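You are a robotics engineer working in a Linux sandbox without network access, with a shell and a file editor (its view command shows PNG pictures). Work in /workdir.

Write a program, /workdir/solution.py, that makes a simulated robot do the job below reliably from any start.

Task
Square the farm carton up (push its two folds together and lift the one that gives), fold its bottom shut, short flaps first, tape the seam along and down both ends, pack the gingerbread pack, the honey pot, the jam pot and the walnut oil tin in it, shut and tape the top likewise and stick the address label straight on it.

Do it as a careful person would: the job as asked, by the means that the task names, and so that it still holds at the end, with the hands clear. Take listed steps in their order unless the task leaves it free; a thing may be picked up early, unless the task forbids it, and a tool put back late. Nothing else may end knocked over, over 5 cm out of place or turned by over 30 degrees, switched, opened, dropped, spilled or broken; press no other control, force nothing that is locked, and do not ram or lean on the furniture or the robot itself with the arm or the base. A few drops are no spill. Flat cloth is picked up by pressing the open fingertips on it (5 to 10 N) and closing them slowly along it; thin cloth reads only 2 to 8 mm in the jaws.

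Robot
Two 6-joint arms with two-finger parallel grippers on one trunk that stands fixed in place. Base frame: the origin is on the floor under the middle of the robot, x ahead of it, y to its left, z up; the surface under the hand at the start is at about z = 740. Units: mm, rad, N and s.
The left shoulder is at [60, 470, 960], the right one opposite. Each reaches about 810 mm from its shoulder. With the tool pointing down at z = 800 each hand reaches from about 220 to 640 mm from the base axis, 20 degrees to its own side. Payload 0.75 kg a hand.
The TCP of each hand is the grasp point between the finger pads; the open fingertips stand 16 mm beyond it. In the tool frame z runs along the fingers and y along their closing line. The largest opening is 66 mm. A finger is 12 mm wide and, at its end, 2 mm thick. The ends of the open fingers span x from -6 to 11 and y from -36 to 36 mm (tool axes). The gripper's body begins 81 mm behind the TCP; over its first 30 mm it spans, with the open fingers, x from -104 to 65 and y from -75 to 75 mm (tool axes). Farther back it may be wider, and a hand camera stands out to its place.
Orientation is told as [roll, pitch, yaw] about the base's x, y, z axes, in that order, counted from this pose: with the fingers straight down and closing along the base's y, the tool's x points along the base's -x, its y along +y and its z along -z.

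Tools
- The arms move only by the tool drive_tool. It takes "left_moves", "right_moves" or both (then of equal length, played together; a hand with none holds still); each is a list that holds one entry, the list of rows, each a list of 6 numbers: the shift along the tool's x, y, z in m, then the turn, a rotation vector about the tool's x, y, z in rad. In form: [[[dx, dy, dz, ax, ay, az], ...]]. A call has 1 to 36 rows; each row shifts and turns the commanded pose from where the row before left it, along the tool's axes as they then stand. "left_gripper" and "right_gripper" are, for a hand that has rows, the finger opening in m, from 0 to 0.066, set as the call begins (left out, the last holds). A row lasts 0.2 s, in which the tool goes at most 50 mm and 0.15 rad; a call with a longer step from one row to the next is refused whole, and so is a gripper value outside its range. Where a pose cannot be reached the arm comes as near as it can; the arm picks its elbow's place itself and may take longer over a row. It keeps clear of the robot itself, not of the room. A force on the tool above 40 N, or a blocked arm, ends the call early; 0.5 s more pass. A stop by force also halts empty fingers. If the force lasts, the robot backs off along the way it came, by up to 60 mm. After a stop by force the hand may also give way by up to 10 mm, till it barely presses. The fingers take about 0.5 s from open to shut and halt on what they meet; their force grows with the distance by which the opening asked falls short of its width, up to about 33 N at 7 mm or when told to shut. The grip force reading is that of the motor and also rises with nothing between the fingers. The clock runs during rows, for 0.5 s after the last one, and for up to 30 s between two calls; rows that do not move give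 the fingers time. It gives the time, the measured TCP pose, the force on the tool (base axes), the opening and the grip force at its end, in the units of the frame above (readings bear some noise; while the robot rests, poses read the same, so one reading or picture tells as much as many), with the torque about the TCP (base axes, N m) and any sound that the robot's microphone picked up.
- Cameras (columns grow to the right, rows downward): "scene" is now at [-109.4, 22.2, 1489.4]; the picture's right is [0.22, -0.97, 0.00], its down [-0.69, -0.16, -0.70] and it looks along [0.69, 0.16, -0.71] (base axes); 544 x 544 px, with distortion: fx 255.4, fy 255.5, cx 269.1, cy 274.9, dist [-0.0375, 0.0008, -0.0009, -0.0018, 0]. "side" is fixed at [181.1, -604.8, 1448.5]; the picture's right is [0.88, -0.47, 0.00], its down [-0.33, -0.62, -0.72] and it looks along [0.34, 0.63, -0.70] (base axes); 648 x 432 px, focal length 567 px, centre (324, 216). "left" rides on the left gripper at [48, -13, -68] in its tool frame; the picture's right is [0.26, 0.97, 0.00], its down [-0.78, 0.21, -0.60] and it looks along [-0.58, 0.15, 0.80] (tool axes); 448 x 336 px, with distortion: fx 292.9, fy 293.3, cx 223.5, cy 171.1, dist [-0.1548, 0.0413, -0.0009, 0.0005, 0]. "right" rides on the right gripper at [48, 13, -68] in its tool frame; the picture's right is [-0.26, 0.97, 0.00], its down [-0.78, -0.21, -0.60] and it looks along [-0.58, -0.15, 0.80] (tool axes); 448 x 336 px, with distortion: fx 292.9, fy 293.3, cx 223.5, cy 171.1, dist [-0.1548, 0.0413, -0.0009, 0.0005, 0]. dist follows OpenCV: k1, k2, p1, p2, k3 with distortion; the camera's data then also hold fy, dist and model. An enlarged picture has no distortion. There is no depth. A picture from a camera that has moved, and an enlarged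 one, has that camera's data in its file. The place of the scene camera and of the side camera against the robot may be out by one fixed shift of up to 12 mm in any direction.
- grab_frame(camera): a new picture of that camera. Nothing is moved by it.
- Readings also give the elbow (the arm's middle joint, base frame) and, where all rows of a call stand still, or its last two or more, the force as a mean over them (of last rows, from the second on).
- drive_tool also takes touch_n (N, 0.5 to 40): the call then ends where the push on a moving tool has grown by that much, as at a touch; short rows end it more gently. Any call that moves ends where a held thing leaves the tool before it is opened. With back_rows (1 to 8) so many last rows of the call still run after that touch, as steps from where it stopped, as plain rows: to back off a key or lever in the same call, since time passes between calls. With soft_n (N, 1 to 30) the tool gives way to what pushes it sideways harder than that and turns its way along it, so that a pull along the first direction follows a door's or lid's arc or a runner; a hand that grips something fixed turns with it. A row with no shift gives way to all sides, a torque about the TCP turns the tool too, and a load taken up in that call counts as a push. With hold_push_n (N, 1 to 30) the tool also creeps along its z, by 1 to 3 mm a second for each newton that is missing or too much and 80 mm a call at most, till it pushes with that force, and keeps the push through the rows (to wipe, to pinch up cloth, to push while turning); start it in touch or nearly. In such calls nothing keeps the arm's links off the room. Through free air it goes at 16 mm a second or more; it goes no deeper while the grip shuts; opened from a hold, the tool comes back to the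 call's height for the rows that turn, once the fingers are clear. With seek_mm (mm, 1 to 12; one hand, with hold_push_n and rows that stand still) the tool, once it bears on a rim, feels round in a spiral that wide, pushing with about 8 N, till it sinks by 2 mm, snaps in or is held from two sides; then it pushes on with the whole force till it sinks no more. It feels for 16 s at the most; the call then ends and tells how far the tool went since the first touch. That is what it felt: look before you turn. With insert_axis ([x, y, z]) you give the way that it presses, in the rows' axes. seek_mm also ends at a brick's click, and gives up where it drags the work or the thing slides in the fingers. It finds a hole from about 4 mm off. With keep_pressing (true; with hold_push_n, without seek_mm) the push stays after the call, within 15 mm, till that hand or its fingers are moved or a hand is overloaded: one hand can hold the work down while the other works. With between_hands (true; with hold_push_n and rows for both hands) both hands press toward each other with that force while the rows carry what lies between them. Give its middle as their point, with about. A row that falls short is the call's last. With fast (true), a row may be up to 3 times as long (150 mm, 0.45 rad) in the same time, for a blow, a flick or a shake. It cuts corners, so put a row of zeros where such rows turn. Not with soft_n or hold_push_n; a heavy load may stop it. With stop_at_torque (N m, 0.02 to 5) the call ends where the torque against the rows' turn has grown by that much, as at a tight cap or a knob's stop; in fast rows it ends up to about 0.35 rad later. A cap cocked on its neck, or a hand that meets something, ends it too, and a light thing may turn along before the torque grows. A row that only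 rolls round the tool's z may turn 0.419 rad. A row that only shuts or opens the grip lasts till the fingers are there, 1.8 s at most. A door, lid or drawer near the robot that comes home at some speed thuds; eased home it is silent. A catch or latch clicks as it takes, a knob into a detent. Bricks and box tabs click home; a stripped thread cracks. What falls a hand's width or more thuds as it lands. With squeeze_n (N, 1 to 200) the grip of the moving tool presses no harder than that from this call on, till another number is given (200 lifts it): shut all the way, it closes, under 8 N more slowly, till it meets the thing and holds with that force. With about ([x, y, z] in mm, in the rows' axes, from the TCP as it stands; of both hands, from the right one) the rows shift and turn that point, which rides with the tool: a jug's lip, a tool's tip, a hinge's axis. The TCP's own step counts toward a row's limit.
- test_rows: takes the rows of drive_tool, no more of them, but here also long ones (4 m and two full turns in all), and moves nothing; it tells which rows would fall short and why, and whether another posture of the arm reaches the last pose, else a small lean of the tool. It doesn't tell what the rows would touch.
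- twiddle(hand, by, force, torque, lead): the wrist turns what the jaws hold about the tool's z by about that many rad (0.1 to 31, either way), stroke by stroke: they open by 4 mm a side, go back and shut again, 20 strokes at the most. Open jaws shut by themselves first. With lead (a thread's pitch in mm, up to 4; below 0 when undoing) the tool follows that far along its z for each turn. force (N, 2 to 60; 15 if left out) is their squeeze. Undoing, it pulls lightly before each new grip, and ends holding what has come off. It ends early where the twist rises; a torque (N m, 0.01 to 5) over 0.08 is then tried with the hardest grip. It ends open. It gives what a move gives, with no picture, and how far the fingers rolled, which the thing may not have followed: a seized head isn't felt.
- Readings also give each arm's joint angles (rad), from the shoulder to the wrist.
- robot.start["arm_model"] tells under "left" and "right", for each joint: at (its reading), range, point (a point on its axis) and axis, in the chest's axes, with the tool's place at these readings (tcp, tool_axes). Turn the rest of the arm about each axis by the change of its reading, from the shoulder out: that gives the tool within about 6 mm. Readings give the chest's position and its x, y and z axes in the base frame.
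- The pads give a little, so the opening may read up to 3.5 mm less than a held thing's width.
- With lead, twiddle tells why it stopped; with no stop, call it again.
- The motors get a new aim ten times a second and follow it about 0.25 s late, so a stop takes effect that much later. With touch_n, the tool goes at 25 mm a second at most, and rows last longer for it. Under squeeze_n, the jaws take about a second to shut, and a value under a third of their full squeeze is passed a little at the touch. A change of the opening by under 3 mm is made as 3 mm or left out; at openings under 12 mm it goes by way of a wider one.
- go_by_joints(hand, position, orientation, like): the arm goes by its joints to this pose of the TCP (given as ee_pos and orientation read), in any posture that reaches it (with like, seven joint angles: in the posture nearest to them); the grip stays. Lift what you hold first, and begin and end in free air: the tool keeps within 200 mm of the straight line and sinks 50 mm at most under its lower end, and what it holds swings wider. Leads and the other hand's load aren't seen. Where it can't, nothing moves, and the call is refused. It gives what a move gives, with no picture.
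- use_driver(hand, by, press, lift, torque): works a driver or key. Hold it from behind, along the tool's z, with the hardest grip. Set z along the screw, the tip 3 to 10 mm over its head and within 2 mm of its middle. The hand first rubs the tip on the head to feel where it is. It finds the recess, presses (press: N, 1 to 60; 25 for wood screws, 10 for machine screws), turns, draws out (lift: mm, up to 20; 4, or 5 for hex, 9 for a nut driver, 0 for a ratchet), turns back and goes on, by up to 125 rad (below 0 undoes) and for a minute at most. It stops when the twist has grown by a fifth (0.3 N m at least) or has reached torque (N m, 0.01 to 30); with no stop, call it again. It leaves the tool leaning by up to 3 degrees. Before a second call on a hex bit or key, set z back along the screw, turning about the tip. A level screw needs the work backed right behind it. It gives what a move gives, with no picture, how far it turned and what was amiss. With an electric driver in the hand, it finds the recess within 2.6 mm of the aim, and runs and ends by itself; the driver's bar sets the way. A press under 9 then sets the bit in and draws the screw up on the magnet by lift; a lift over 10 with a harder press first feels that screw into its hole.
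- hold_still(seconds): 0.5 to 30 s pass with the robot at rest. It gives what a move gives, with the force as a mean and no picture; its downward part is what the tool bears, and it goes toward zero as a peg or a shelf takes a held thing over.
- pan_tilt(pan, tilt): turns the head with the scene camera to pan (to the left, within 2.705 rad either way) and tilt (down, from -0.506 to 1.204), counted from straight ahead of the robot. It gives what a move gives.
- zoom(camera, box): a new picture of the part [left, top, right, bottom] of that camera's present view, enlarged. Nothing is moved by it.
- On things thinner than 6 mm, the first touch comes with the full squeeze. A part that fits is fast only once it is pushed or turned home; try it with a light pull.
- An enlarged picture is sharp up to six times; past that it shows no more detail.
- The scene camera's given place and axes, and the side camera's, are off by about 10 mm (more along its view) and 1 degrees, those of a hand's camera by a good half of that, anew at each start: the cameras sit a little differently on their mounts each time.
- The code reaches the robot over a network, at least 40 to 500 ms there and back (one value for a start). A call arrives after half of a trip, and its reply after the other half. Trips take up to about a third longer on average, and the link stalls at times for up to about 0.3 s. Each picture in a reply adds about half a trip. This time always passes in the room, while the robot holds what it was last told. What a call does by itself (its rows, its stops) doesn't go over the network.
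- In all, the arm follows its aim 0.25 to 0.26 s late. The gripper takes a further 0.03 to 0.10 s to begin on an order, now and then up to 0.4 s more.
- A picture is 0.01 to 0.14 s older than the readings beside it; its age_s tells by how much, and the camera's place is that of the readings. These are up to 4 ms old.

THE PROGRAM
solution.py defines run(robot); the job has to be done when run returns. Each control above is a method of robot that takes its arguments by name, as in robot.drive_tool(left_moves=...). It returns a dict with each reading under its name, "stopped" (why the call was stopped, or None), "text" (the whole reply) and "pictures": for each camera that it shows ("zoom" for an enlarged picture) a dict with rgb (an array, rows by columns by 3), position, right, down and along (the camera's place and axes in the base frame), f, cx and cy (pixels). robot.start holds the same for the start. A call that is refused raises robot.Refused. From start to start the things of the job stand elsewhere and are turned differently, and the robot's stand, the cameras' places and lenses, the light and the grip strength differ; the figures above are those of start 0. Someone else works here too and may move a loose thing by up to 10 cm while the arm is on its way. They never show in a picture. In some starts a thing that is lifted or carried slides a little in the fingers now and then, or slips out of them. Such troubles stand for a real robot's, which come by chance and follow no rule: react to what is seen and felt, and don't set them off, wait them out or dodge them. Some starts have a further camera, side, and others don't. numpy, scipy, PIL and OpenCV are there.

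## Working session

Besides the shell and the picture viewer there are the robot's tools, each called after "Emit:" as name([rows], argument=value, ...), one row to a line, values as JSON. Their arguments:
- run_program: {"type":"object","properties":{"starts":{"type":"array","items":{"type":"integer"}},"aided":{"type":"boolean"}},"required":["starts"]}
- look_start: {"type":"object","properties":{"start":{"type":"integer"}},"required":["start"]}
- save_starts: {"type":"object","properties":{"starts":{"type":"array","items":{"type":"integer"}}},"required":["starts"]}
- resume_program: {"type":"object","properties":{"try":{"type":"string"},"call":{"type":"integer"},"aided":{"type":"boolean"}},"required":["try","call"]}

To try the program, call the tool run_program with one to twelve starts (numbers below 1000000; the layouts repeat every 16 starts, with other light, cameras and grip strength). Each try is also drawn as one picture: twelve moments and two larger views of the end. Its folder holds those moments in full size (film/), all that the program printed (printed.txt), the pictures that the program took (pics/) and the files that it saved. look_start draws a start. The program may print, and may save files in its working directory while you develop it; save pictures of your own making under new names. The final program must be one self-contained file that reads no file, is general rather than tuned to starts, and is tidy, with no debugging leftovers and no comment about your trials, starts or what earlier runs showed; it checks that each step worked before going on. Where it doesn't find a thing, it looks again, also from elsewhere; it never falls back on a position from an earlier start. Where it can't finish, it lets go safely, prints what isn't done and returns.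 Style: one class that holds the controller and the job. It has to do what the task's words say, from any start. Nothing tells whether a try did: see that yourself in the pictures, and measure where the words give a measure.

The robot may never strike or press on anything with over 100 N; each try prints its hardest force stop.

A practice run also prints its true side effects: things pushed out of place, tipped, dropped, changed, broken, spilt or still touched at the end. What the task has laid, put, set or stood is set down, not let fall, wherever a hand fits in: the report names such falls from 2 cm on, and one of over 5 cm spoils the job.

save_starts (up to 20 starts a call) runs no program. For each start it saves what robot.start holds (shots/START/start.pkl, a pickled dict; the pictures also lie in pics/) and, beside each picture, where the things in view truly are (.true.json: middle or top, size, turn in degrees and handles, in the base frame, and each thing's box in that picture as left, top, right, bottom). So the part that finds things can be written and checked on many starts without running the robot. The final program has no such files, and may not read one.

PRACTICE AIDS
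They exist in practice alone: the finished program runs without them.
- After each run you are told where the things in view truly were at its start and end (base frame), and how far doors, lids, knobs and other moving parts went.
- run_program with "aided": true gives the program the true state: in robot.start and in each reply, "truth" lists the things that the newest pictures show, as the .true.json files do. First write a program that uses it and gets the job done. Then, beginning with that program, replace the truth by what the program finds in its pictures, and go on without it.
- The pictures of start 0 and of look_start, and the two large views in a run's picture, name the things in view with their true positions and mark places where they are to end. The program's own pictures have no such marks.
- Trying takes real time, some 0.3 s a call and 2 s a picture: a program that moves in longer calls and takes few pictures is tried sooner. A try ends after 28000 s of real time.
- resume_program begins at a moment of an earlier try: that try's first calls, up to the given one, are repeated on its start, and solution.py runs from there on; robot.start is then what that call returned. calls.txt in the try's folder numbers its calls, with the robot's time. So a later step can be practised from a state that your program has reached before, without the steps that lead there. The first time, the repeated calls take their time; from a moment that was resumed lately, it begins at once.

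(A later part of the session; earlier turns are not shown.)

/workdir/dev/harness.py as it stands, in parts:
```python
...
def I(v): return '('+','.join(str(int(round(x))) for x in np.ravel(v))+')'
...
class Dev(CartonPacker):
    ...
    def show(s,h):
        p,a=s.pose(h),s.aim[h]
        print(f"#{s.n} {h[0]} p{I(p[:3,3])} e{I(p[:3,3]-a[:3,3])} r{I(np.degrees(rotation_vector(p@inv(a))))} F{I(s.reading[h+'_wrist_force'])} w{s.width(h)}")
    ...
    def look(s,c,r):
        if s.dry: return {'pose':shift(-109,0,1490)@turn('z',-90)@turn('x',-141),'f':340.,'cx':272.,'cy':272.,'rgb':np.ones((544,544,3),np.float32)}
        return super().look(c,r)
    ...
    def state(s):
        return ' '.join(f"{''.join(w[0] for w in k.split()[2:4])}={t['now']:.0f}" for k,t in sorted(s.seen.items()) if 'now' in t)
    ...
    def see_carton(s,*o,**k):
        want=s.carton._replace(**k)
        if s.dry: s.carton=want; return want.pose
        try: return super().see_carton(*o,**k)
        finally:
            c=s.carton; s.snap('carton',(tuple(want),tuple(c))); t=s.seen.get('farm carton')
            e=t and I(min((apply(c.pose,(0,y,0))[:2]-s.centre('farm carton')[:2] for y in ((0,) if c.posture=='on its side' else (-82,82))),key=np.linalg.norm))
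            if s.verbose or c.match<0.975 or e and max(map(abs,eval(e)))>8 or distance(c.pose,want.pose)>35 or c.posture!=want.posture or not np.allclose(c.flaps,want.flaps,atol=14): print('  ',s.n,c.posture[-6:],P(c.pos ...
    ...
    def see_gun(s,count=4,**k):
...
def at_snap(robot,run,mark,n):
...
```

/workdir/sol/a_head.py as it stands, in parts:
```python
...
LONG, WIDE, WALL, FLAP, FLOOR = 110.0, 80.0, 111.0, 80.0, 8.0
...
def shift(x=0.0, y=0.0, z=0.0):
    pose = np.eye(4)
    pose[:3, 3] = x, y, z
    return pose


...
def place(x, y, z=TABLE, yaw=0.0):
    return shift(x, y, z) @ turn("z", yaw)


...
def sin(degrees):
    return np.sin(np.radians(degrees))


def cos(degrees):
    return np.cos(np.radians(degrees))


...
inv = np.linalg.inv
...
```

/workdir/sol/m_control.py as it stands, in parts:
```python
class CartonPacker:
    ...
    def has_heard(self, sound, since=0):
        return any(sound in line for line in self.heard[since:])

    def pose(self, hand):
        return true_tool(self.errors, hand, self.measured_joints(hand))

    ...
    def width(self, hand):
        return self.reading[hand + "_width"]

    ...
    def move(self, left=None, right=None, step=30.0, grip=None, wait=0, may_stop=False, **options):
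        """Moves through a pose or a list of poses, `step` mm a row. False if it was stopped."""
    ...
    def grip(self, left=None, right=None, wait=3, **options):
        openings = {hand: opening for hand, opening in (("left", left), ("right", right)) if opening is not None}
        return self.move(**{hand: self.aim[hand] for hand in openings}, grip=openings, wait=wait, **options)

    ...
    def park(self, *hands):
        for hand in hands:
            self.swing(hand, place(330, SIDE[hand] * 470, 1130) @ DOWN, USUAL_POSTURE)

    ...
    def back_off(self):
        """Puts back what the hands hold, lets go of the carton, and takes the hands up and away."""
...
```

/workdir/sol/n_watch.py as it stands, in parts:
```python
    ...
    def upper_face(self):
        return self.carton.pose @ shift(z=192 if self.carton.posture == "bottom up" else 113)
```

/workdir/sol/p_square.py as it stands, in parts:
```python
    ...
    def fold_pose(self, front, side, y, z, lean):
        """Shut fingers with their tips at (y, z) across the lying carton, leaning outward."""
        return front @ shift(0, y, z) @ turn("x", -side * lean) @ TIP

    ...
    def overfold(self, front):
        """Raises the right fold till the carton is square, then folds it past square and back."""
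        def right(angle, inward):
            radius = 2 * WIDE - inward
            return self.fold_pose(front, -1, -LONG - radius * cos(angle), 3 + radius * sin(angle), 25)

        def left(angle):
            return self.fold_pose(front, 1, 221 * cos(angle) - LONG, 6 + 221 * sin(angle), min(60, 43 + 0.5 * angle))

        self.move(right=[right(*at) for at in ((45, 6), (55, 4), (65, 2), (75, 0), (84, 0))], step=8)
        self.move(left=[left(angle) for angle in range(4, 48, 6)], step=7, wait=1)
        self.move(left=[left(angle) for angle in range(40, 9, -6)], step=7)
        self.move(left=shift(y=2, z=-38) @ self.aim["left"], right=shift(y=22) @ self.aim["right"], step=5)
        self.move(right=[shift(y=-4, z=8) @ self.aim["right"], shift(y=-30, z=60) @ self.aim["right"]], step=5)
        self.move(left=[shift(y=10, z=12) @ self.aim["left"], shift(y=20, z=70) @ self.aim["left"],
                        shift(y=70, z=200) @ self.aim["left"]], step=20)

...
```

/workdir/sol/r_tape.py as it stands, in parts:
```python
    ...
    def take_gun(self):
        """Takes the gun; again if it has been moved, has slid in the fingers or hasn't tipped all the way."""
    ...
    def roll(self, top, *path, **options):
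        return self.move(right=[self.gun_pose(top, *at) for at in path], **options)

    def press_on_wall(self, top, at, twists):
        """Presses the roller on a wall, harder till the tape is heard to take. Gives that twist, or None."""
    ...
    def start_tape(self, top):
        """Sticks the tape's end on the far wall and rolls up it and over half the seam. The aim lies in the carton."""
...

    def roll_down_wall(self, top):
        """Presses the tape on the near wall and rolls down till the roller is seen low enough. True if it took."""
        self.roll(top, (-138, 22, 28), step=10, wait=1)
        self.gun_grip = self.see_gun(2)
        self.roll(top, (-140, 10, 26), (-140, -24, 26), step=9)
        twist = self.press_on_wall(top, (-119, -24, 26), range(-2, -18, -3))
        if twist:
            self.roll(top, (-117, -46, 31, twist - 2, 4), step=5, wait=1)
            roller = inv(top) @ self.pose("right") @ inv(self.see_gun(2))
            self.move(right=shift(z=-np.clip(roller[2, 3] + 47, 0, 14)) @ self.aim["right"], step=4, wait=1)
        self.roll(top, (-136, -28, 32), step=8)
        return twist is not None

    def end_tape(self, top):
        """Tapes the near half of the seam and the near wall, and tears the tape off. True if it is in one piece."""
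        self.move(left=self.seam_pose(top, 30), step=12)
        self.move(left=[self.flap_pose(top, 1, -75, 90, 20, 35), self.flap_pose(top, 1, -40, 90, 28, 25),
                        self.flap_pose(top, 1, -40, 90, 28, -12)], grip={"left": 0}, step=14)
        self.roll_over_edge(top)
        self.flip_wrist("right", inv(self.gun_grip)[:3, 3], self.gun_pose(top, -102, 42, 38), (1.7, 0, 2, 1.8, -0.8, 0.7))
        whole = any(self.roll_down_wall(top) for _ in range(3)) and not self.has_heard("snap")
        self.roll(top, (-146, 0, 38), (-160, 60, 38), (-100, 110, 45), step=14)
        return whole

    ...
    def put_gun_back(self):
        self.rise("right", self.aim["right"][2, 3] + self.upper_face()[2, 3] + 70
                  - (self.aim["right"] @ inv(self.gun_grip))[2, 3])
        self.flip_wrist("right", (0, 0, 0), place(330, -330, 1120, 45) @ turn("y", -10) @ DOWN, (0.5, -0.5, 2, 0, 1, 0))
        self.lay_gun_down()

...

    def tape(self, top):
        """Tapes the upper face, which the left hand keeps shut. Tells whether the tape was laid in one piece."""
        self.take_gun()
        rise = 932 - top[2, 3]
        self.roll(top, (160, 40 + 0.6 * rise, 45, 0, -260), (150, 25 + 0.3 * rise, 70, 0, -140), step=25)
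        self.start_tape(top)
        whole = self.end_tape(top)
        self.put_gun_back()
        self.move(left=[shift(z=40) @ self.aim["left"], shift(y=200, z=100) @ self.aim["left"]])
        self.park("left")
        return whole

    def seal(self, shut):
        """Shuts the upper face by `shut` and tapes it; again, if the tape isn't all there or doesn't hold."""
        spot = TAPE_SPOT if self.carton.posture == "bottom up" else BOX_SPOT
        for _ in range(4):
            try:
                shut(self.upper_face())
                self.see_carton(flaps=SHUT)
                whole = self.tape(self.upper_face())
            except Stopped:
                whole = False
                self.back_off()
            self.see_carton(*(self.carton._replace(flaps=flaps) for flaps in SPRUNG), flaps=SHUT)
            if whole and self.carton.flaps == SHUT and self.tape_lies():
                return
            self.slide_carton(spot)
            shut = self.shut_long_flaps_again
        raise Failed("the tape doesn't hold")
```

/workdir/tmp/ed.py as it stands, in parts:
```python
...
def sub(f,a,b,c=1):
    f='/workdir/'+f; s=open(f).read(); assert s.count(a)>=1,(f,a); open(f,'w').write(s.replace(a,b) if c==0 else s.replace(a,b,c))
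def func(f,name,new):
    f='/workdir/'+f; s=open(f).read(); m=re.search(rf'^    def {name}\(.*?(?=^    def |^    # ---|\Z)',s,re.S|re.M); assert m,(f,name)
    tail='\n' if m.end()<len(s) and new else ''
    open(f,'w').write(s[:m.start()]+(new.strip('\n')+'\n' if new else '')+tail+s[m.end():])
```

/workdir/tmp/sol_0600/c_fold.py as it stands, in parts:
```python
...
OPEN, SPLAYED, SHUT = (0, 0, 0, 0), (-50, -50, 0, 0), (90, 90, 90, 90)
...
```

Emit:
resume_program(try="141_start49", call=149, aided=true)

```text
start 49: the program ran to its end; ended at 205 s after 13 calls; force stops 0; side effects: fp carton right is still touched; fp carton back is still touched; picture: runs/144_start49/film.png
truly, at the start (base frame, mm): farm carton middle [450.0, -90.0, 742.0], turned -90.0 degrees; gingerbread pack middle [327.0, 157.0, 761.0], turned 119.0 degrees; farm carton inside top [400.0, -90.0, 823.0], turned -90.0 degrees; honey pot middle [379.0, -433.0, 769.0], turned -105.0 degrees; jam pot middle [498.0, -404.0, 769.0], turned 65.0 degrees; walnut oil tin middle [377.0, 294.0, 774.0], turned -36.0 degrees; address label middle [548.0, 150.0, 815.0], turned -90.0 degrees; farm carton left bottom flap middle [358.0, -60.0, 748.0], turned to 0.0 degrees (shut 90.0, open 0.0); farm carton left wall middle [450.0, -60.0, 748.0], turned to 2.0 degrees (shut 90.0, open 0.0); farm carton front bottom flap middle [354.0, -90.0, 742.0], turned to 0.0 degrees (shut 90.0, open 0.0); label feeder middle [581.0, 150.0, 777.0], turned -90.0 degrees; farm carton back bottom flap middle [354.0, -250.0, 751.0], turned to 0.0 degrees (shut 90.0, open 0.0); farm carton left top flap middle [542.0, -60.0, 748.0], turned to 0.0 degrees (shut 90.0, open 0.0); farm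 carton back wall middle [450.0, -250.0, 751.0], turned to 178.0 degrees (shut 90.0, open 0.0); farm carton front top flap middle [546.0, -90.0, 742.0], turned to 0.0 degrees (shut 90.0, open 0.0); farm carton back top flap middle [546.0, -250.0, 751.0], turned to 0.0 degrees (shut 90.0, open 0.0)
truly, at the end (base frame, mm): farm carton middle [404.0, -69.0, 780.0], turned -106.0 degrees; gingerbread pack middle [296.0, 356.0, 761.0], turned 45.0 degrees; farm carton inside top [373.0, -43.0, 867.0], turned -106.0 degrees; honey pot middle [353.0, -455.0, 769.0], turned -104.0 degrees; jam pot middle [498.0, -404.0, 769.0], turned 65.0 degrees; walnut oil tin middle [377.0, 294.0, 774.0], turned -36.0 degrees; address label middle [548.0, 150.0, 815.0], turned -90.0 degrees; farm carton right wall middle [383.0, -184.0, 882.0], turned to 74.8 degrees (shut 90.0, open 0.0); farm carton left bottom flap middle [357.0, 54.0, 855.0], turned to 1.5 degrees (shut 90.0, open 0.0); farm carton left wall middle [445.0, 27.0, 841.0], turned to 74.8 degrees (shut 90.0, open 0.0); farm carton back wall middle [424.0, -87.0, 942.0], turned to 105.2 degrees (shut 90.0, open 0.0); farm carton right bottom flap middle [296.0, -155.0, 895.0], turned to 0.0 degrees (shut 90.0, open 0.0); farm carton right top flap middle [470.0, -212.0, 867.0], turned to 0.3 degrees (shut 90.0, open 0.0); farm carton front bottom flap middle [313.0, -40.0, 795.0], turned to 0.2 degrees (shut 90.0, open 0.0); farm carton back bottom flap middle [333.0, -58.0, 956.0], turned to 0.1 degrees (shut 90.0, open 0.0); farm carton back top flap middle [514.0, -117.0, 927.0], turned to 0.1 degrees (shut 90.0, open 0.0)
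truly, parts that move: farm carton left bottom flap turns from 90 (shut) to 0 (open) degrees: 0 at the start, 0 to 1.8 on the way, 1.5 at the end; farm carton left wall turns from 90 (shut) to 0 (open) degrees: 2 at the start, 2 to 134.5 on the way, 74.8 at the end; farm carton front bottom flap turns from 90 (shut) to 0 (open) degrees: 0 at the start, 0 to 0.2 on the way, 0.2 at the end; farm carton back bottom flap turns from 90 (shut) to 0 (open) degrees: 0 at the start, 0 to 0.1 on the way, 0.1 at the end; farm carton left top flap turns from 90 (shut) to 0 (open) degrees: 0 at the start, 0 to 0 on the way, 0 at the end; farm carton back wall turns from 90 (shut) to 0 (open) degrees: 178 at the start, 45.5 to 178 on the way, 105.2 at the end; farm carton front top flap turns from 90 (shut) to 0 (open) degrees: 0 at the start, 0 to 0 on the way, 0 at the end; farm carton back top flap turns from 90 (shut) to 0 (open) degrees: 0 at the start, 0 to 0.1 on the way, 0.1 at the end
opened bw=69 lb=0 lt=0 lw=111 rb=0 rt=-0 rw=111 ('(396,-118,750)', -90.0, 4)
#155 r p(389,-167,918) e(2,1,1) r(0,0,0) F(-6,-5,0) w0.0
a 12 fb=0 lb=0 lt=0 lw=68 rb=0 rt=-0 rw=68 ('(397,-53,782)', -91.0, 11)
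#157 r p(389,-200,974) e(2,-1,-2) r(-1,0,0) F(-1,0,-8) w1.5
twisted =0 bw=83 fb=0 lb=2 lw=97 rb=0 rt=0 rw=97 ('(407,-67,747)', -106.0, 5)
#160 r p(388,-165,920) e(1,3,3) r(0,-3,5) F(-3,-4,9) w0.0
b 0 bw=105 fb=0 lb=2 lw=75 rb=0 rt=0 rw=75 ('(404,-69,780)', -106.0, 14)
#162 r p(387,-200,975) e(0,-1,-2) r(-1,0,0) F(0,1,-1) w0.0
```

```bash
cd /workdir; dev/b 1 <<'E'
@safely
def run(robot):
    d=at_snap(robot,'141_start49','cal',149)
    front=place(387,-57,5); front[2,3]=d.things['flat carton'][2,3]
    def right(angle, inward):
        radius = 2 * WIDE - inward
        return d.fold_pose(front, -1, -LONG - radius * cos(angle), 3 + radius * sin(angle), 25)
    def left(angle):
        return d.fold_pose(front, 1, 221 * cos(angle) - LONG, 6 + 221 * sin(angle), min(60, 43 + 0.5 * angle))
    def z(tag):
        if d.dry: return 20
        d.look((330,-100,830),200); t=d.seen.get('farm carton'); print(tag,d.state()[-40:],t and (I(t['centre']),t['yaw'],t['tilt'])); d.show('right'); return t['tilt']
    d.move(right=[right(*at) for at in ((45, 6), (55, 4), (65, 2), (75, 0), (84, 0))], step=8)
    d.grip(right=14); z('opened')
    d.move(left=[left(angle) for angle in range(4, 48, 6)], step=7, wait=1); z('over'); d.show('left')
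    d.move(left=[left(angle) for angle in range(40, 9, -6)], step=7)
    d.move(left=shift(y=2, z=-38) @ d.aim["left"], right=shift(y=22) @ d.aim["right"], step=5)
    at=d.aim['right']; up=[shift(y=-4, z=8) @ at, shift(y=-30, z=60) @ at]
    d.move(right=up, step=5); z('a')
E
```

```text
dry ok
```

Emit:
resume_program(try="141_start49", call=149, aided=true)

```text
start 49: the program ran to its end; ended at 196 s after 9 calls; force stops 0; side effects: fp carton left is still touched; picture: runs/145_start49/film.png
truly, at the start (base frame, mm): farm carton middle [450.0, -90.0, 742.0], turned -90.0 degrees; gingerbread pack middle [327.0, 157.0, 761.0], turned 119.0 degrees; farm carton inside top [400.0, -90.0, 823.0], turned -90.0 degrees; honey pot middle [379.0, -433.0, 769.0], turned -105.0 degrees; jam pot middle [498.0, -404.0, 769.0], turned 65.0 degrees; walnut oil tin middle [377.0, 294.0, 774.0], turned -36.0 degrees; address label middle [548.0, 150.0, 815.0], turned -90.0 degrees; farm carton left bottom flap middle [358.0, -60.0, 748.0], turned to 0.0 degrees (shut 90.0, open 0.0); farm carton left wall middle [450.0, -60.0, 748.0], turned to 2.0 degrees (shut 90.0, open 0.0); farm carton front bottom flap middle [354.0, -90.0, 742.0], turned to 0.0 degrees (shut 90.0, open 0.0); label feeder middle [581.0, 150.0, 777.0], turned -90.0 degrees; farm carton back bottom flap middle [354.0, -250.0, 751.0], turned to 0.0 degrees (shut 90.0, open 0.0); farm carton left top flap middle [542.0, -60.0, 748.0], turned to 0.0 degrees (shut 90.0, open 0.0); farm carton back wall middle [450.0, -250.0, 751.0], turned to 178.0 degrees (shut 90.0, open 0.0); farm carton front top flap middle [546.0, -90.0, 742.0], turned to 0.0 degrees (shut 90.0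, open 0.0); farm carton back top flap middle [546.0, -250.0, 751.0], turned to 0.0 degrees (shut 90.0, open 0.0)
truly, at the end (base frame, mm): farm carton middle [396.0, -60.0, 744.0], turned -94.0 degrees; gingerbread pack middle [296.0, 356.0, 761.0], turned 45.0 degrees; farm carton inside top [347.0, -58.0, 826.0], turned -94.0 degrees; honey pot middle [353.0, -455.0, 769.0], turned -104.0 degrees; jam pot middle [498.0, -404.0, 769.0], turned 65.0 degrees; walnut oil tin middle [377.0, 294.0, 774.0], turned -36.0 degrees; address label middle [548.0, 150.0, 815.0], turned -90.0 degrees; farm carton left wall middle [402.0, 28.0, 826.0], turned to 73.5 degrees (shut 90.0, open 0.0); farm carton left bottom flap middle [310.0, 34.0, 826.0], turned to 0.0 degrees (shut 90.0, open 0.0); farm carton back wall middle [393.0, -108.0, 900.0], turned to 106.5 degrees (shut 90.0, open 0.0); farm carton left top flap middle [495.0, 21.0, 826.0], turned to 0.0 degrees (shut 90.0, open 0.0); farm carton front bottom flap middle [300.0, -53.0, 744.0], turned to 0.2 degrees (shut 90.0, open 0.0); farm carton back top flap middle [489.0, -115.0, 900.0], turned to 0.0 degrees (shut 90.0, open 0.0); farm carton back bottom flap middle [297.0, -102.0, 900.0], turned to 0.0 degrees (shut 90.0, open 0.0); farm carton right wall middle [387.0, -195.0, 819.0], turned to 73.5 degrees (shut 90.0, open 0.0); farm carton front top flap middle [493.0, -66.0, 745.0], turned to 0.5 degrees (shut 90.0, open 0.0)
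truly, parts that move: farm carton left bottom flap turns from 90 (shut) to 0 (open) degrees: 0 at the start, 0 to 0 on the way, 0 at the end; farm carton left wall turns from 90 (shut) to 0 (open) degrees: 2 at the start, 2 to 132.5 on the way, 73.5 at the end; farm carton front bottom flap turns from 90 (shut) to 0 (open) degrees: 0 at the start, 0 to 0.2 on the way, 0.2 at the end; farm carton back bottom flap turns from 90 (shut) to 0 (open) degrees: 0 at the start, 0 to 0 on the way, 0 at the end; farm carton left top flap turns from 90 (shut) to 0 (open) degrees: 0 at the start, 0 to 0 on the way, 0 at the end; farm carton back wall turns from 90 (shut) to 0 (open) degrees: 178 at the start, 47.5 to 178 on the way, 106.5 at the end; farm carton front top flap turns from 90 (shut) to 0 (open) degrees: 0 at the start, 0 to 0.5 on the way, 0.5 at the end; farm carton back top flap turns from 90 (shut) to 0 (open) degrees: 0 at the start, 0 to 0 on the way, 0 at the end
opened 98 fb=0 lb=0 lt=0 lw=82 rb=0 rt=-0 rw=82 ('(396,-54,744)', -91.0, 1)
#152 r p(390,-193,919) e(3,-3,2) r(-1,0,0) F(-1,-1,0) w0.0
over  fb=0 lb=0 lt=0 lw=132 rb=0 rt=-0 rw=132 ('(397,-88,827)', -93.0, 46)
#154 r p(391,-194,918) e(4,-3,2) r(-1,0,-1) F(0,-2,0) w13.8
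#154 l p(388,2,912) e(1,1,-1) r(0,0,0) F(0,2,-5) w0.0
a 0 bw=106 fb=0 ft=0 lb=0 lt=0 lw=74 rw=74 ('(396,-59,744)', -94.0, 1)
#158 r p(389,-199,976) e(2,0,0) r(0,0,0) F(-1,0,-7) w14.1
```

```bash
cd /workdir
python3 - <<'E'
exec(open('tmp/ed.py').read())
sub('sol/p_square.py','''        self.move(left=[left(angle) for angle in range(4, 48, 6)], step=7, wait=1)
        self.move(left=[left(angle) for angle in range(40, 9, -6)], step=7)
''','''        for first in (4, 16, 16):
            self.move(left=[left(angle) for angle in range(first, 48, 6)], right=self.aim["right"], grip={"right": 14},
                      step=7, wait=1)
            self.move(left=[left(angle) for angle in range(40, 9, -6)], step=7)
            if self.width("right") > 8:
                break
''')
sub('sol/p_square.py','''"""Raises the right fold till the carton is square, then folds it past square and back."""''','''"""Raises the right fold till the carton is square, then folds it past square and back.

        The right fingers part meanwhile, which they can only do once the crease doesn't pinch them.
        """''')
sub('sol/r_tape.py','''        whole = any(self.roll_down_wall(top) for _ in range(3)) and not self.has_heard("snap")
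''','''        whole = not self.has_heard("snap") and any(self.roll_down_wall(top) for _ in range(3))
''')
func('sol/r_tape.py','tape','''    def tape(self, top):
        """Tapes the upper face, which the left hand keeps shut. Tells whether the tape was laid in one piece."""
        self.take_gun()
        rise = 932 - top[2, 3]
        self.roll(top, (160, 40 + 0.6 * rise, 45, 0, -260), (150, 25 + 0.3 * rise, 70, 0, -140), step=25)
        self.start_tape(top)
        return self.end_tape(top)
''')
sub('sol/r_tape.py','''            try:
                shut(self.upper_face())
                self.see_carton(flaps=SHUT)
                whole = self.tape(self.upper_face())
            except Stopped:
                whole = False
                self.back_off()
''','''            whole = False
            try:
                shut(self.upper_face())
                self.see_carton(flaps=SHUT)
                whole = self.tape(self.upper_face())
                self.put_gun_back()
                self.move(left=[shift(z=40) @ self.aim["left"], shift(y=200, z=100) @ self.aim["left"]])
                self.park("left")
            except Stopped:
                self.back_off()
''')
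E
cat sol/o_clear.py
```

```text
    def views(self):
        """Pictures of the table: the whole, its halves, and at last what the hands' cameras see of it."""
        yield self.look((430, -50, TABLE), 720)
        for y in (250, -300):
            yield self.look((430, y, TABLE), 430)
        for hand, y in itertools.product(SIDE, (150, 430)):
            yield self.look_from_hand(hand, SIDE[hand] * y)

    def look_closely(self, name, pose):
        parts = apply(pose, LOOKS[name][1]).reshape(-1, 3)
        picture = self.look((parts.min(0) + parts.max(0)) / 2, 70 + 0.7 * np.ptp(parts, axis=0).max())
        return find_thing(picture, name, pose)

    def find(self, name, overview=None):
        """Where a thing is now. It is looked for where it last was, then all over the table."""
        def sightings():
            if name in self.things:
                yield self.look_closely(name, self.things[name])
            for picture in itertools.chain([overview] if overview else [], self.views()):
                pose, match = find_thing(picture, name)
                if match > 0.5:
                    yield self.look_closely(name, pose)
                if match > 0.8:
                    yield pose, match

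        for pose, match in sightings():
            if match >= 0.75:
                self.things[name] = pose
                return pose
        raise Failed(f"the {name} can't be found")

    def lies_still(self, name):
        """Whether a thing is still where it was seen, now that a hand has come close to it."""
        pose, match = self.look_closely(name, self.things[name])
        return match > 0.6 and distance(pose, self.things[name]) < (7 if name in GOODS else 12)

    def survey(self):
        overview = next(self.views())
        for name in LOOKS:
            self.find(name, overview)
        self.gun_home = self.things["tape gun"]

    def note_backdrop(self):
        """Notes what else has the carton's or the tape gun's colours: the poster's drawings, the floor."""
        picture = self.look((450, -40, 800), 480)
        flat = paint(picture, apply(self.things["flat carton"], shape(block(-146, 146, -200, 200, 0, 14))))
        alike = np.uint8(coloured(picture, "card", "shaded card", "tape", "red")) * (flat == 0)
        alike = cv2.dilate(cv2.morphologyEx(alike, cv2.MORPH_CLOSE, np.ones((3, 21))), np.ones((5, 5)))
        self.backdrop = dict(picture, alike=alike.astype(np.float32), rgb=None, tint=None)

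    def obstacles(self, *but):
        return {name: pose for name, pose in self.things.items() if name in BULK and name not in but}

    def can_follow(self, hand, poses, near=USUAL_POSTURE):
        """Whether the hand can go through these poses, with something to spare in each joint."""
        joints = None
        for a, b in zip(poses, poses[1:] or poses):
            for share in np.linspace(0, 1, 2 + int(np.linalg.norm(rotation_vector(inv(a) @ b)) / 0.3)):
                after = self.solve(hand, blend(a, b, share), near if joints is None else joints, 0.15)
                if after is None or after[2] < 0.5 or joints is not None and np.abs(after - joints).max() > 0.9:
                    return False
                joints = after
        return True

    # ---------------------------------------------------------------- making room

    def holds(self, name, pitches, any_side=False):
        """Ways to hold a thing from above, as tool poses in the thing's frame."""
        size = GOODS[name][1]
        step = 15 if size[0] == size[1] else 90 if any_side and size[0] < 55 else 180
        return [turn("z", yaw) @ shift(z=size[2] - 2) @ turn("y", pitch) @ DOWN @ shift(-2)
                for pitch in pitches for yaw in range(0, 360, step)]

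    def grasp_room(self, name, grasp):
        """The room round the open hand at a grasp, or less than none if it can't get there."""
        if not self.can_follow(GOODS[name][0], [shift(z=HOVER) @ grasp, grasp]):
            return -np.inf
        return gap(apply(grasp, hand_points(66)), self.obstacles(name))

    def pick(self, name, choose):
        """Lifts a thing by the hold that `choose` gives for its pose, and gives that hold."""
        hand, size, squeeze = GOODS[name][:3]
        for attempt in range(6):
            pose = self.find(name)
            hold = choose(pose)
            grasp = pose @ hold
            with suppress(Stopped):
                self.swing(hand, shift(z=HOVER) @ grasp, USUAL_POSTURE)
                self.move(**{hand: shift(z=55) @ grasp}, grip={hand: 66})
                if attempt > 2 or self.lies_still(name):
                    self.move(**{hand: grasp}, step=12)
                    self.move(**{hand: grasp}, grip={hand: 0}, wait=6, squeeze_n=squeeze)
                    if abs(self.width(hand) + 2 - size[int(abs(hold[1, 1]) > 0.7)]) < 7:
                        self.move(**{hand: [shift(z=45) @ grasp, shift(z=HOVER) @ grasp]}, step=22)
                        self.put_back[hand] = lambda: self.bring_back(hand, grasp)
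                        return hold
            self.grip(**{hand: 66})
            self.rise(hand, grasp[2, 3] + HOVER)
            self.park(hand)
        raise Failed(f"the {name} can't be picked up")

    def set_down(self, hand, grasp):
        self.move(**{hand: shift(z=14) @ grasp}, step=16)
        self.move(**{hand: shift(z=-3) @ grasp}, step=5, wait=1)
        if self.pose(hand)[2, 3] > grasp[2, 3] + 12:
            raise Stopped("something is in the way")
        self.put_back.pop(hand, None)
        self.move(**{hand: grasp}, grip={hand: min(66, self.width(hand) + 12)}, wait=3, squeeze_n=200)

    def bring_back(self, hand, grasp):
        if self.holds_something(hand):
            self.rise(hand, CARRY)
            self.move(**{hand: at_height(grasp, CARRY)})
            self.set_down(hand, grasp)

    def move_aside(self, name, keep_clear):
        """Sets a thing down where it is out of the way and within easy reach."""
        hand, size = GOODS[name][:2]
        picture, others = next(self.views()), self.obstacles(name)
        bare = coloured(picture, "grey") | (paint(picture, apply(self.things[name], shape(block(*BULK[name][0])))) > 0)
        body, chosen = lattice(*BULK[name][0]), []

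        def is_free(spot):
            return (gap(keep_clear, {name: spot}) > 15 and gap(apply(spot, body), others) > 30
                    and bare[paint(picture, apply(spot, shape(drum(0, 0, size[0] / 2 + 10, 0, 0)))) > 0].mean() > 0.8
                    and self.packing_holds(name, spot, BOX_SPOT, 15))

        def choose(pose):
            spots = [place(x, SIDE[hand] * y, TABLE, yaw) for x in range(300, 560, 25) for y in range(180, 640, 25)
                     for yaw in (range(0, 360, 45) if size[0] != size[1] else [yaw_of(pose)])]
            spots.sort(key=lambda spot: distance(spot, pose) + distance(spot, place(340, SIDE[hand] * 330))
                       + abs(wrap(yaw_of(spot) - yaw_of(pose))) / 3)
            holds = [(self.grasp_room(name, pose @ hold), hold) for hold in self.holds(name, (0, -15, 15, -30, 30, -45, 45), True)]
            holds = [hold for room, hold in holds if room >= min(15, max(room for room, _ in holds)) and room > -5]
            for spot in filter(is_free, spots) if holds else ():
                for hold in holds:
                    if (self.grasp_room(name, spot @ hold) > 10 and self.can_follow(
                            hand, [shift(z=HOVER) @ pose @ hold, shift(z=HOVER) @ spot @ hold])):
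                        chosen.append(spot)
                        return hold
            raise Failed(f"the {name} can't be moved aside")

        hold = self.pick(name, choose)
        grasp = chosen[-1] @ hold
        try:
            self.move(**{hand: shift(z=HOVER) @ grasp})
            self.set_down(hand, grasp)
            self.things[name] = chosen[-1]
            self.move(**{hand: [grasp @ shift(z=-26), shift(z=HOVER) @ grasp]}, step=22)
        except Stopped:
            self.back_off()
        self.park(hand)
        self.find(name)

    def work_points(self, flat, along):
        """The room needed to square the carton up at `flat`, with the hands at `along` on its folds."""
        hands = [self.fold_pose(flat @ shift(along), side, y, 0, lean) for side, y, lean in ((1, 198, 43), (-1, -202, 32))]
        return np.concatenate([swept([flat, shift(z=68) @ flat], FLAT_POINTS), swept(hands, hand_points())])

    def plan_work(self, flat):
        """Where to square the carton up, clear of what has to stay put, and where to push on its folds."""
        fixed = self.obstacles(*GOODS)

        def cost(plan):
            goal, along = plan
            (x, y), points = goal[:2, 3], self.work_points(*plan)
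            return (20 * max(0, 12 - gap(points, fixed)) + 2 * max(0, 400 - x) + max(0, x - 400) + abs(along + 10)
                    + 0.5 * abs(y + 100) + 0.2 * distance(goal, flat) + 3 * abs(yaw_of(goal))
                    + sum(20 for name in GOODS if gap(points, {name: self.things[name]}) < 10))

        return min(((place(x, y, TABLE, yaw), along) for x in range(352, 425, 8) for y in range(-192, -9, 14)
                    for yaw in (-5, 0, 5) for along in (-40, -10, 20)), key=cost)

    def plan_drag(self, flat, goal):
        """Poses from `flat` to `goal`, on the least bent way that keeps clear of what has to stay put."""
        fixed = self.obstacles(*GOODS)
        count = 1 + int(abs(wrap(yaw_of(goal) - yaw_of(flat))) / 8 + distance(goal, flat) / 60)

        def way(bend):
            return [shift(*np.multiply(bend, np.sin(np.pi * share) ** 0.5)) @ blend(flat, goal, share)
                    for share in np.linspace(0, 1, count + 1)[1:-1]] + [goal]

        return way(min(((x, y) for x in range(-120, 1, 20) for y in range(-100, 101, 25)), key=lambda bend:
                       np.hypot(*bend) + 20 * max(0, 12 - gap(swept(way(bend), FLAT_POINTS), fixed))))

    def drag(self, way):
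        """Presses on the flat carton with both hands' fingertips and slides it along."""
        def tips(hand, spot, z=11.0):
            return [shift(*apply(pose, (*spot, z))) @ turn("x", -SIDE[hand] * 20) @ TIP for pose in way]

        def works(hand, spot):
            return (self.can_follow(hand, [shift(z=HOVER) @ tips(hand, spot)[0]] + tips(hand, spot))
                    and gap(swept(tips(hand, spot), hand_points()), self.obstacles()) > 12)

        spots = [(x, y) for x in range(-100, 101, 25) for y in (-150, -110, -70, -30, 0, 60, 105, 150)]
        chosen = {hand: next((spot for spot in sorted(spots, key=lambda spot: -min(
            side * pose[1, 3] for pose in tips(hand, spot))) if works(hand, spot)), None) for hand, side in SIDE.items()}
        if None in chosen.values():
            raise Failed("the flat carton is out of reach")
        left, right = (tips(hand, chosen[hand]) for hand in SIDE)
        if min(a[1, 3] - b[1, 3] for a, b in zip(left, right)) < 120:
            raise Failed("the flat carton is out of reach")
        self.swing("left", shift(z=HOVER) @ left[0], USUAL_POSTURE)
        self.swing("right", shift(z=HOVER) @ right[0], USUAL_POSTURE)
        self.move(shift(z=25) @ left[0], shift(z=25) @ right[0], grip={"left": 0, "right": 0})
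        if self.lies_still("flat carton"):
            self.touch_down(11, left=left[0], right=right[0])
            self.move(*([at_height(pose, self.aim[hand][2, 3]) for pose in path] for hand, path in zip(SIDE, (left, right))),
                      step=12, wait=1)
            self.things["flat carton"] = way[-1]
        self.move(*(shift(z=HOVER) @ self.aim[hand] for hand in SIDE), step=20)
        self.park(*SIDE)

    def make_room(self):
        """Brings the flat carton to where both hands can work on it, and the goods out of the way."""
        goal, along = self.plan_work(self.things["flat carton"])
        room = min(10, gap(self.work_points(goal, along), self.obstacles(*GOODS)))
        for round_ in range(12):
            flat = self.find("flat carton")
            there = (distance(flat, goal) < 20 and abs(wrap(yaw_of(flat) - yaw_of(goal))) < 4
                     and flat[0, 3] > goal[0, 3] - 6 - round_
                     and gap(self.work_points(flat, along), self.obstacles(*GOODS)) > room - 4 - round_)
            way = [flat] if there else [flat] + self.plan_drag(flat, goal)
            keep_clear = np.concatenate([swept(way[1:] or way, FLAT_POINTS), self.work_points(way[-1], along), self.later_points()])
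            crowded = [name for name in GOODS if gap(keep_clear, {name: self.things[name]}) < 10
                       or not self.packing_holds(name, self.things[name], BOX_SPOT)]
            for name in sorted(crowded, key=lambda name: gap(keep_clear, {name: self.things[name]})):
                self.move_aside(name, np.concatenate([keep_clear, apply(flat, FLAT_POINTS)]))
            if there and not crowded:
                return flat, along
            if not crowded:
                self.drag([pose for pose in way if abs(wrap(yaw_of(pose) - yaw_of(flat))) < 48])
        raise Failed("the flat carton can't be brought within reach")

    def later_points(self):
        """The room needed for the standing carton and at the tape gun's handle."""
        grasp = self.gun_handle(self.things["tape gun"])
        return np.concatenate([apply(shift(z=TABLE), lattice(200, 520, -200, 150, 30, 30)), apply(grasp, hand_points(66))])
```

```bash
cd /workdir; python3 - <<'E'
exec(open('tmp/ed.py').read())
func('sol/r_tape.py','roll_down_wall','''    def roll_down_wall(self, top):
        """Presses the tape on the near wall and rolls down till the roller is seen low enough. True if it took whole."""
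        self.roll(top, (-138, 22, 28), step=10, wait=1)
        self.gun_grip = self.see_gun(2)
        self.roll(top, (-140, 10, 26), (-140, -24, 26), step=9)
        twist = self.press_on_wall(top, (-119, -24, 26), range(-2, -18, -3))
        whole = twist is not None and not self.has_heard("snap")
        if whole:
            self.roll(top, (-117, -46, 31, twist - 2, 4), step=5, wait=1)
            roller = inv(top) @ self.pose("right") @ inv(self.see_gun(2))
            self.move(right=shift(z=-np.clip(roller[2, 3] + 47, 0, 14)) @ self.aim["right"], step=4, wait=1)
        self.roll(top, (-136, -28, 32), step=8)
        return whole
''')
sub('sol/r_tape.py','''        whole = not self.has_heard("snap") and any(self.roll_down_wall(top) for _ in range(3))
''','''        whole = any(not self.has_heard("snap") and self.roll_down_wall(top) for _ in range(3))
''')
E
cat runs/141_start55/printed.txt | cut -c1-250; cat dev/env.py | head -50; cat sol/s_pack.py sol/d_room.py; ls runs/141_start55/pics | tail -8
```

```text
== cal 60 FAILED Failed squared the honey pot can't be moved aside ['square_up', 'make_room', 'move_aside', 'pick', 'pick', 'chosen', 'choose']
#64 l p(328,470,1130) e(-2,0,0) r(0,0,0) F(-4,-1,-4) w66.1
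#64 r p(328,-470,1130) e(-2,0,0) r(0,0,0) F(-5,-2,-8) w66.1
      ('(355,1,742)', -98.0, 0)
import pickle,glob,numpy as np,cv2,sys,time,json
exec(''.join(open(f).read() for f in sorted(glob.glob('/workdir/sol/[a-y]_*.py')))); np.set_printoptions(precision=2,suppress=True,linewidth=200)
def f32(p): return dict(p,rgb=p['rgb'].astype(np.float32))
def img(p): return np.clip(p['rgb']*130,0,255).astype(np.uint8).copy()
def draw(im,p,faces,c=(0,255,255)):
    for f in project(p,faces): cv2.polylines(im,[np.round(f*16).astype(np.int32)],True,c,1,cv2.LINE_AA,4)
    return im
def sheet(T,cols=4,w=375,name='m'):
    T=[cv2.resize(t,(w,w*t.shape[0]//t.shape[1]),interpolation=cv2.INTER_AREA) for t in T]; T+=[T[0]*0]*(-len(T)%cols)
    cv2.imwrite(f'/workdir/tmp/{name}.png',np.vstack([np.hstack(T[i:i+cols]) for i in range(0,len(T),cols)])[...,::-1])
def blank():
    c=CartonPacker.__new__(CartonPacker); c.errors=np.zeros(len(ERROR_SPREAD)); return c
def I(v): return '('+','.join(str(int(round(x))) for x in np.ravel(v))+')'

    # ---------------------------------------------------------------- turning over and packing

    def tip_over(self):
        """Takes the carton between the fingertips of both hands and lays it on its far end.

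        It hangs a little short of the quarter turn, so that the flaps land first and it is laid down over them.
        """
        def tips(middle, side, roll, gap=0.0):
            return middle @ turn("y", roll - 20) @ shift(y=side * (WIDE + 4 + gap)) @ turn("x", -side * 52) @ TIP

        first, last = self.carton.pose @ shift(-28, 0, 135), TURN_SPOT @ shift(0, 0, 144)
        for hand, side in SIDE.items():
            self.swing(hand, shift(z=130) @ tips(first, side, 15, 70), (0.7, 0.3, 2.1, 1.45, 0.6, -0.5))
        self.both(lambda s: tips(first, s, 0, 25), grip={"left": 0, "right": 0}, step=22)
        self.both(lambda s: tips(first, s, 0), step=6)
        way = [(shift(-back, 0, lift) @ blend(first, last, min(1, roll / 60)), roll) for back, lift, roll in
               ((0, 0, 0), (0, 0, 0), (0, 30, 3), (10, 65, 20), (25, 78, 40), (45, 75, 60), (55, 55, 75),
                (45, 32, 75), (22, 17, 75), (0, 0, 75))]
        self.both(lambda s: [tips(middle, s, roll) for middle, roll in way], step=14, wait=1,
                  between_hands=True, hold_push_n=10)
        self.both(lambda s: tips(last, s, 75, 35), step=8)
        self.both(lambda s: shift(z=110) @ tips(last, s, 30, 80))

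    def turn_upright(self):
        """Takes the carton, lying on its end, by the long top flaps and stands it on its taped bottom."""
        middle = self.carton.pose @ shift(-113, 0, 114)
        self.stand_up(middle, middle, WIDE + 2, (169, 116), BOX_SPOT, WALL + FLAP)

    def splay_long_flaps(self):
        """Bends both long flaps outward till they lie level. They spring back half way and leave room for a hand."""
        def inner_tip(side, angle, radius, gap=0.0):
            y, z = WIDE + radius * sin(angle) - gap * cos(angle), WALL + 3 + radius * cos(angle) + gap * sin(angle)
            return self.carton.pose @ shift(0, side * (y + 34), z) @ TIP

        for hand, side in SIDE.items():
            self.swing(hand, inner_tip(side, 0, 125, 14), USUAL_POSTURE)
        self.both(lambda s: inner_tip(s, 0, 58, 14), grip={"left": 66, "right": 66}, step=18)
        self.both(lambda s: [inner_tip(s, angle, 58) for angle in range(0, 101, 10)], step=9, wait=1)
        self.both(lambda s: [inner_tip(s, *at) for at in ((70, 60), (45, 62, 8), (20, 130))], step=16)

    def way_in(self, name, box):
        """The hand's poses beside the carton, over it, and where it sets the thing down inside."""
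        hand, _, _, pitch, spot = GOODS[name]
        grasp = box @ shift(z=FLOOR) @ spot @ self.holds(name, [pitch])[0]
        side, (x, y, z) = SIDE[hand], grasp[:3, 3]
        return [shift(x, y + side * out, CARRY) @ turn("x", -side * 14) @ shift(-x, -y, -z) @ grasp
                for out in (230, 15)] + [grasp]

    def packing_holds(self, name, pose, box, room=5):
        """The holds by which a thing can be brought from `pose` into the carton, the best first."""
        way = self.way_in(name, box)
        holds = [(self.grasp_room(name, pose @ hold), hold) for hold in self.holds(name, [GOODS[name][3]])]
        holds.sort(key=lambda pair: 10 * np.linalg.norm(rotation_vector(inv(pose @ pair[1]) @ way[0])) - min(20, pair[0]))
        return [hold for free, hold in holds
                if free > room and self.can_follow(GOODS[name][0], [pose @ hold, at_height(pose @ hold, CARRY)] + way)]

    def pack(self, name):
        """Brings a thing in over the long flap on its side, sets it down and leaves the same way."""
        def choose(pose):
            holds = self.packing_holds(name, pose, box) or self.packing_holds(name, pose, box, -5)
            if not holds:
                raise Stopped(f"the {name} is awkward to reach")
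            return holds[0]

        hand = GOODS[name][0]
        for _ in range(4):
            box = self.carton.pose
            beside, above, grasp = self.way_in(name, box)
            try:
                self.pick(name, choose)
                self.move(**{hand: [at_height(self.aim[hand], CARRY), beside, above]})
                self.move(**{hand: shift(z=105) @ grasp}, step=16)
                self.set_down(hand, grasp)
                del self.things[name]
                clear = grasp @ shift(z=-26)
                self.move(**{hand: [clear, shift(z=70) @ clear, above, beside]}, step=20)
            except Stopped:
                self.back_off()
            self.park(*SIDE)
            self.see_carton(flaps=SPLAYED)
            if name not in self.things:
                return
            if not self.packing_holds(name, self.find(name), box):
                self.move_aside(name, apply(box, lattice(-130, 130, -160, 160, 30, 30)))
        raise Failed(f"the {name} can't be packed")

    # ---------------------------------------------------------------- the top

    def shut_top(self, top):
        """Folds the short flaps in, traps both with the right hand's open fingers, and shuts the long ones."""
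        rim = top @ turn("z", 90) @ shift(z=-4)

        def left(y, z):
            return self.short_flap_tip(rim, 1, 25, 0, y, z, 40) @ turn("z", 180)

        def right(y, z, opening=44):
            """The far fingertip is at (y, z)."""
            return rim @ shift(-40, opening / 2 + 2 - y, z) @ turn("y", -max(0, z) / 6) @ turn("z", 180) @ TIP

        def long_flap(side, *path):
            return [self.flap_pose(top, side, -55 - 20 * side, *at, pitch=12 - 8 * side) for at in path]

        self.swing("left", left(150, 125))
        self.swing("right", right(134, 125))
        self.move(left(140, 68), right(134, 68), grip={"left": 0, "right": 44}, step=12)
        self.move([left(*at) for at in ((114, 68), (90, 66), (70, 52), (62, 30), (62, 2), (66, -15))],
                  [right(*at) for at in ((114, 68), (90, 64), (70, 52), (58, 30), (54, 0), (50, -27))], step=9)
        self.move(right=right(30, -29), step=8)
        self.move(right=right(35, -29, 66), grip={"right": 66}, wait=2)
        self.move(left=[left(75, 10), left(140, 110)], step=15)
        self.move(left=long_flap(1, (-45, 150, 10)))
        self.move(left=long_flap(1, (-70, 90, 0), (-72, 62, 0)), step=14)
        self.move(left=long_flap(1, *((angle, 58, 4) for angle in (-50, -30, -10, 10, 30, 45))), step=9)
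        self.move(right=right(2, -24, 0), grip={"right": 0}, wait=1)
        self.move(right=shift(y=-15, z=130) @ self.aim["right"], step=16)
        self.move(left=long_flap(1, (55, 56, 4), (70, 54, 2), (90, 52, 0), (90, 52, -14)), step=9)
        self.swing("right", long_flap(-1, (-45, 150, 10))[0])
        self.move(right=long_flap(-1, (-70, 90, 0), (-72, 62, 0)), step=14)
        self.move(right=long_flap(-1, *((angle, 58, 6) for angle in (-50, -30, -10, 10, 30)),
                                  (55, 55, 4), (70, 50, 2), (90, 44, -7)), step=9)
        self.hold_seam(top)


# The room that things take up, as blocks about their poses on the table.
BULK = {name: [(-size[0] / 2, size[0] / 2, -size[1] / 2, size[1] / 2, -20, size[2])] for name, (_, size, *_) in GOODS.items()}
BULK.update({
    "tape gun": [(-153, -20, -30, 0, -20, 48), (-21, 91, -45, 66, -20, 58), (60, 155, -63, -20, -20, 58)],
    "label": [(-26, 92, -60, 60, -20, 75), (-50, 50, -32, 32, 70, 76)],
    "poster": [(max(0, z) / 2 - 4, 185, -210, 210, z - 20, z + 20) for z in range(0, 270, 20)],
    "carton": [(-LONG - 3, LONG + 3, -WIDE - 3, WIDE + 3, -20, WALL + 4)],
    "platform": [(-300, 180, -620, 620, 75, 93)],
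})


def lattice(x0, x1, y0, y1, z0, z1, spacing=22):
    axes = [np.linspace(a, b, int(np.ceil((b - a) / spacing)) + 1) for a, b in ((x0, x1), (y0, y1), (z0, z1))]
    return np.stack(np.meshgrid(*axes), -1).reshape(-1, 3)


def hand_points(opening=0.0):
    """Points all over a hand, in the tool frame: the fingers, their rail, and the cameras on either side."""
    fingers = [(x * (6 + 0.3 * back), side * (opening / 2 + 1 + y * 0.4 * back), 16 - back)
               for back in range(0, 80, 15) for x in (-1, 0, 1) for y in (0, 1) for side in (1, -1)]
    return np.concatenate([fingers, lattice(-20, 20, -77, 77, -103, -73), lattice(38, 66, -25, 25, -92, -62),
                           lattice(-115, -60, -22, 22, -142, -95)])


def gap(points, things):
    """How far the nearest of the points is from the things (name: pose); below 0 if it is inside."""
    nearest = np.inf
    for name, pose in things.items():
        blocks = np.array(BULK[name], float)
        local = apply(inv(pose), points).reshape(-1, 1, 3)
        beyond = np.maximum(blocks[:, ::2] - local, local - blocks[:, 1::2])
        nearest = min(nearest, (np.linalg.norm(beyond.clip(0), axis=2) + beyond.max(2).clip(None, 0)).min())
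    return nearest


def swept(poses, points):
    return np.concatenate([apply(pose, points) for pose in poses])


def distance(a, b):
    return np.linalg.norm(a[:3, 3] - b[:3, 3])


FLAT_POINTS = lattice(-136, 136, -190, 190, 5, 5)

# More than enough to cover a hand (tool frame) and a forearm (frame of its roll joint) in a picture.
HAND_COVER = shape(block(-25, 25, -45, 45, -75, 16), block(-28, 28, -82, 82, -108, -68),
                   block(-120, 70, -30, 30, -150, -60), block(-42, 42, -42, 42, -240, -100))
FOREARM_COVER = shape(block(-42, 42, -42, 42, -330, 30))
076_zoom.json
076_zoom.png
077_scene.json
077_scene.png
078_zoom.json
078_zoom.png
079_side.json
079_side.png
```

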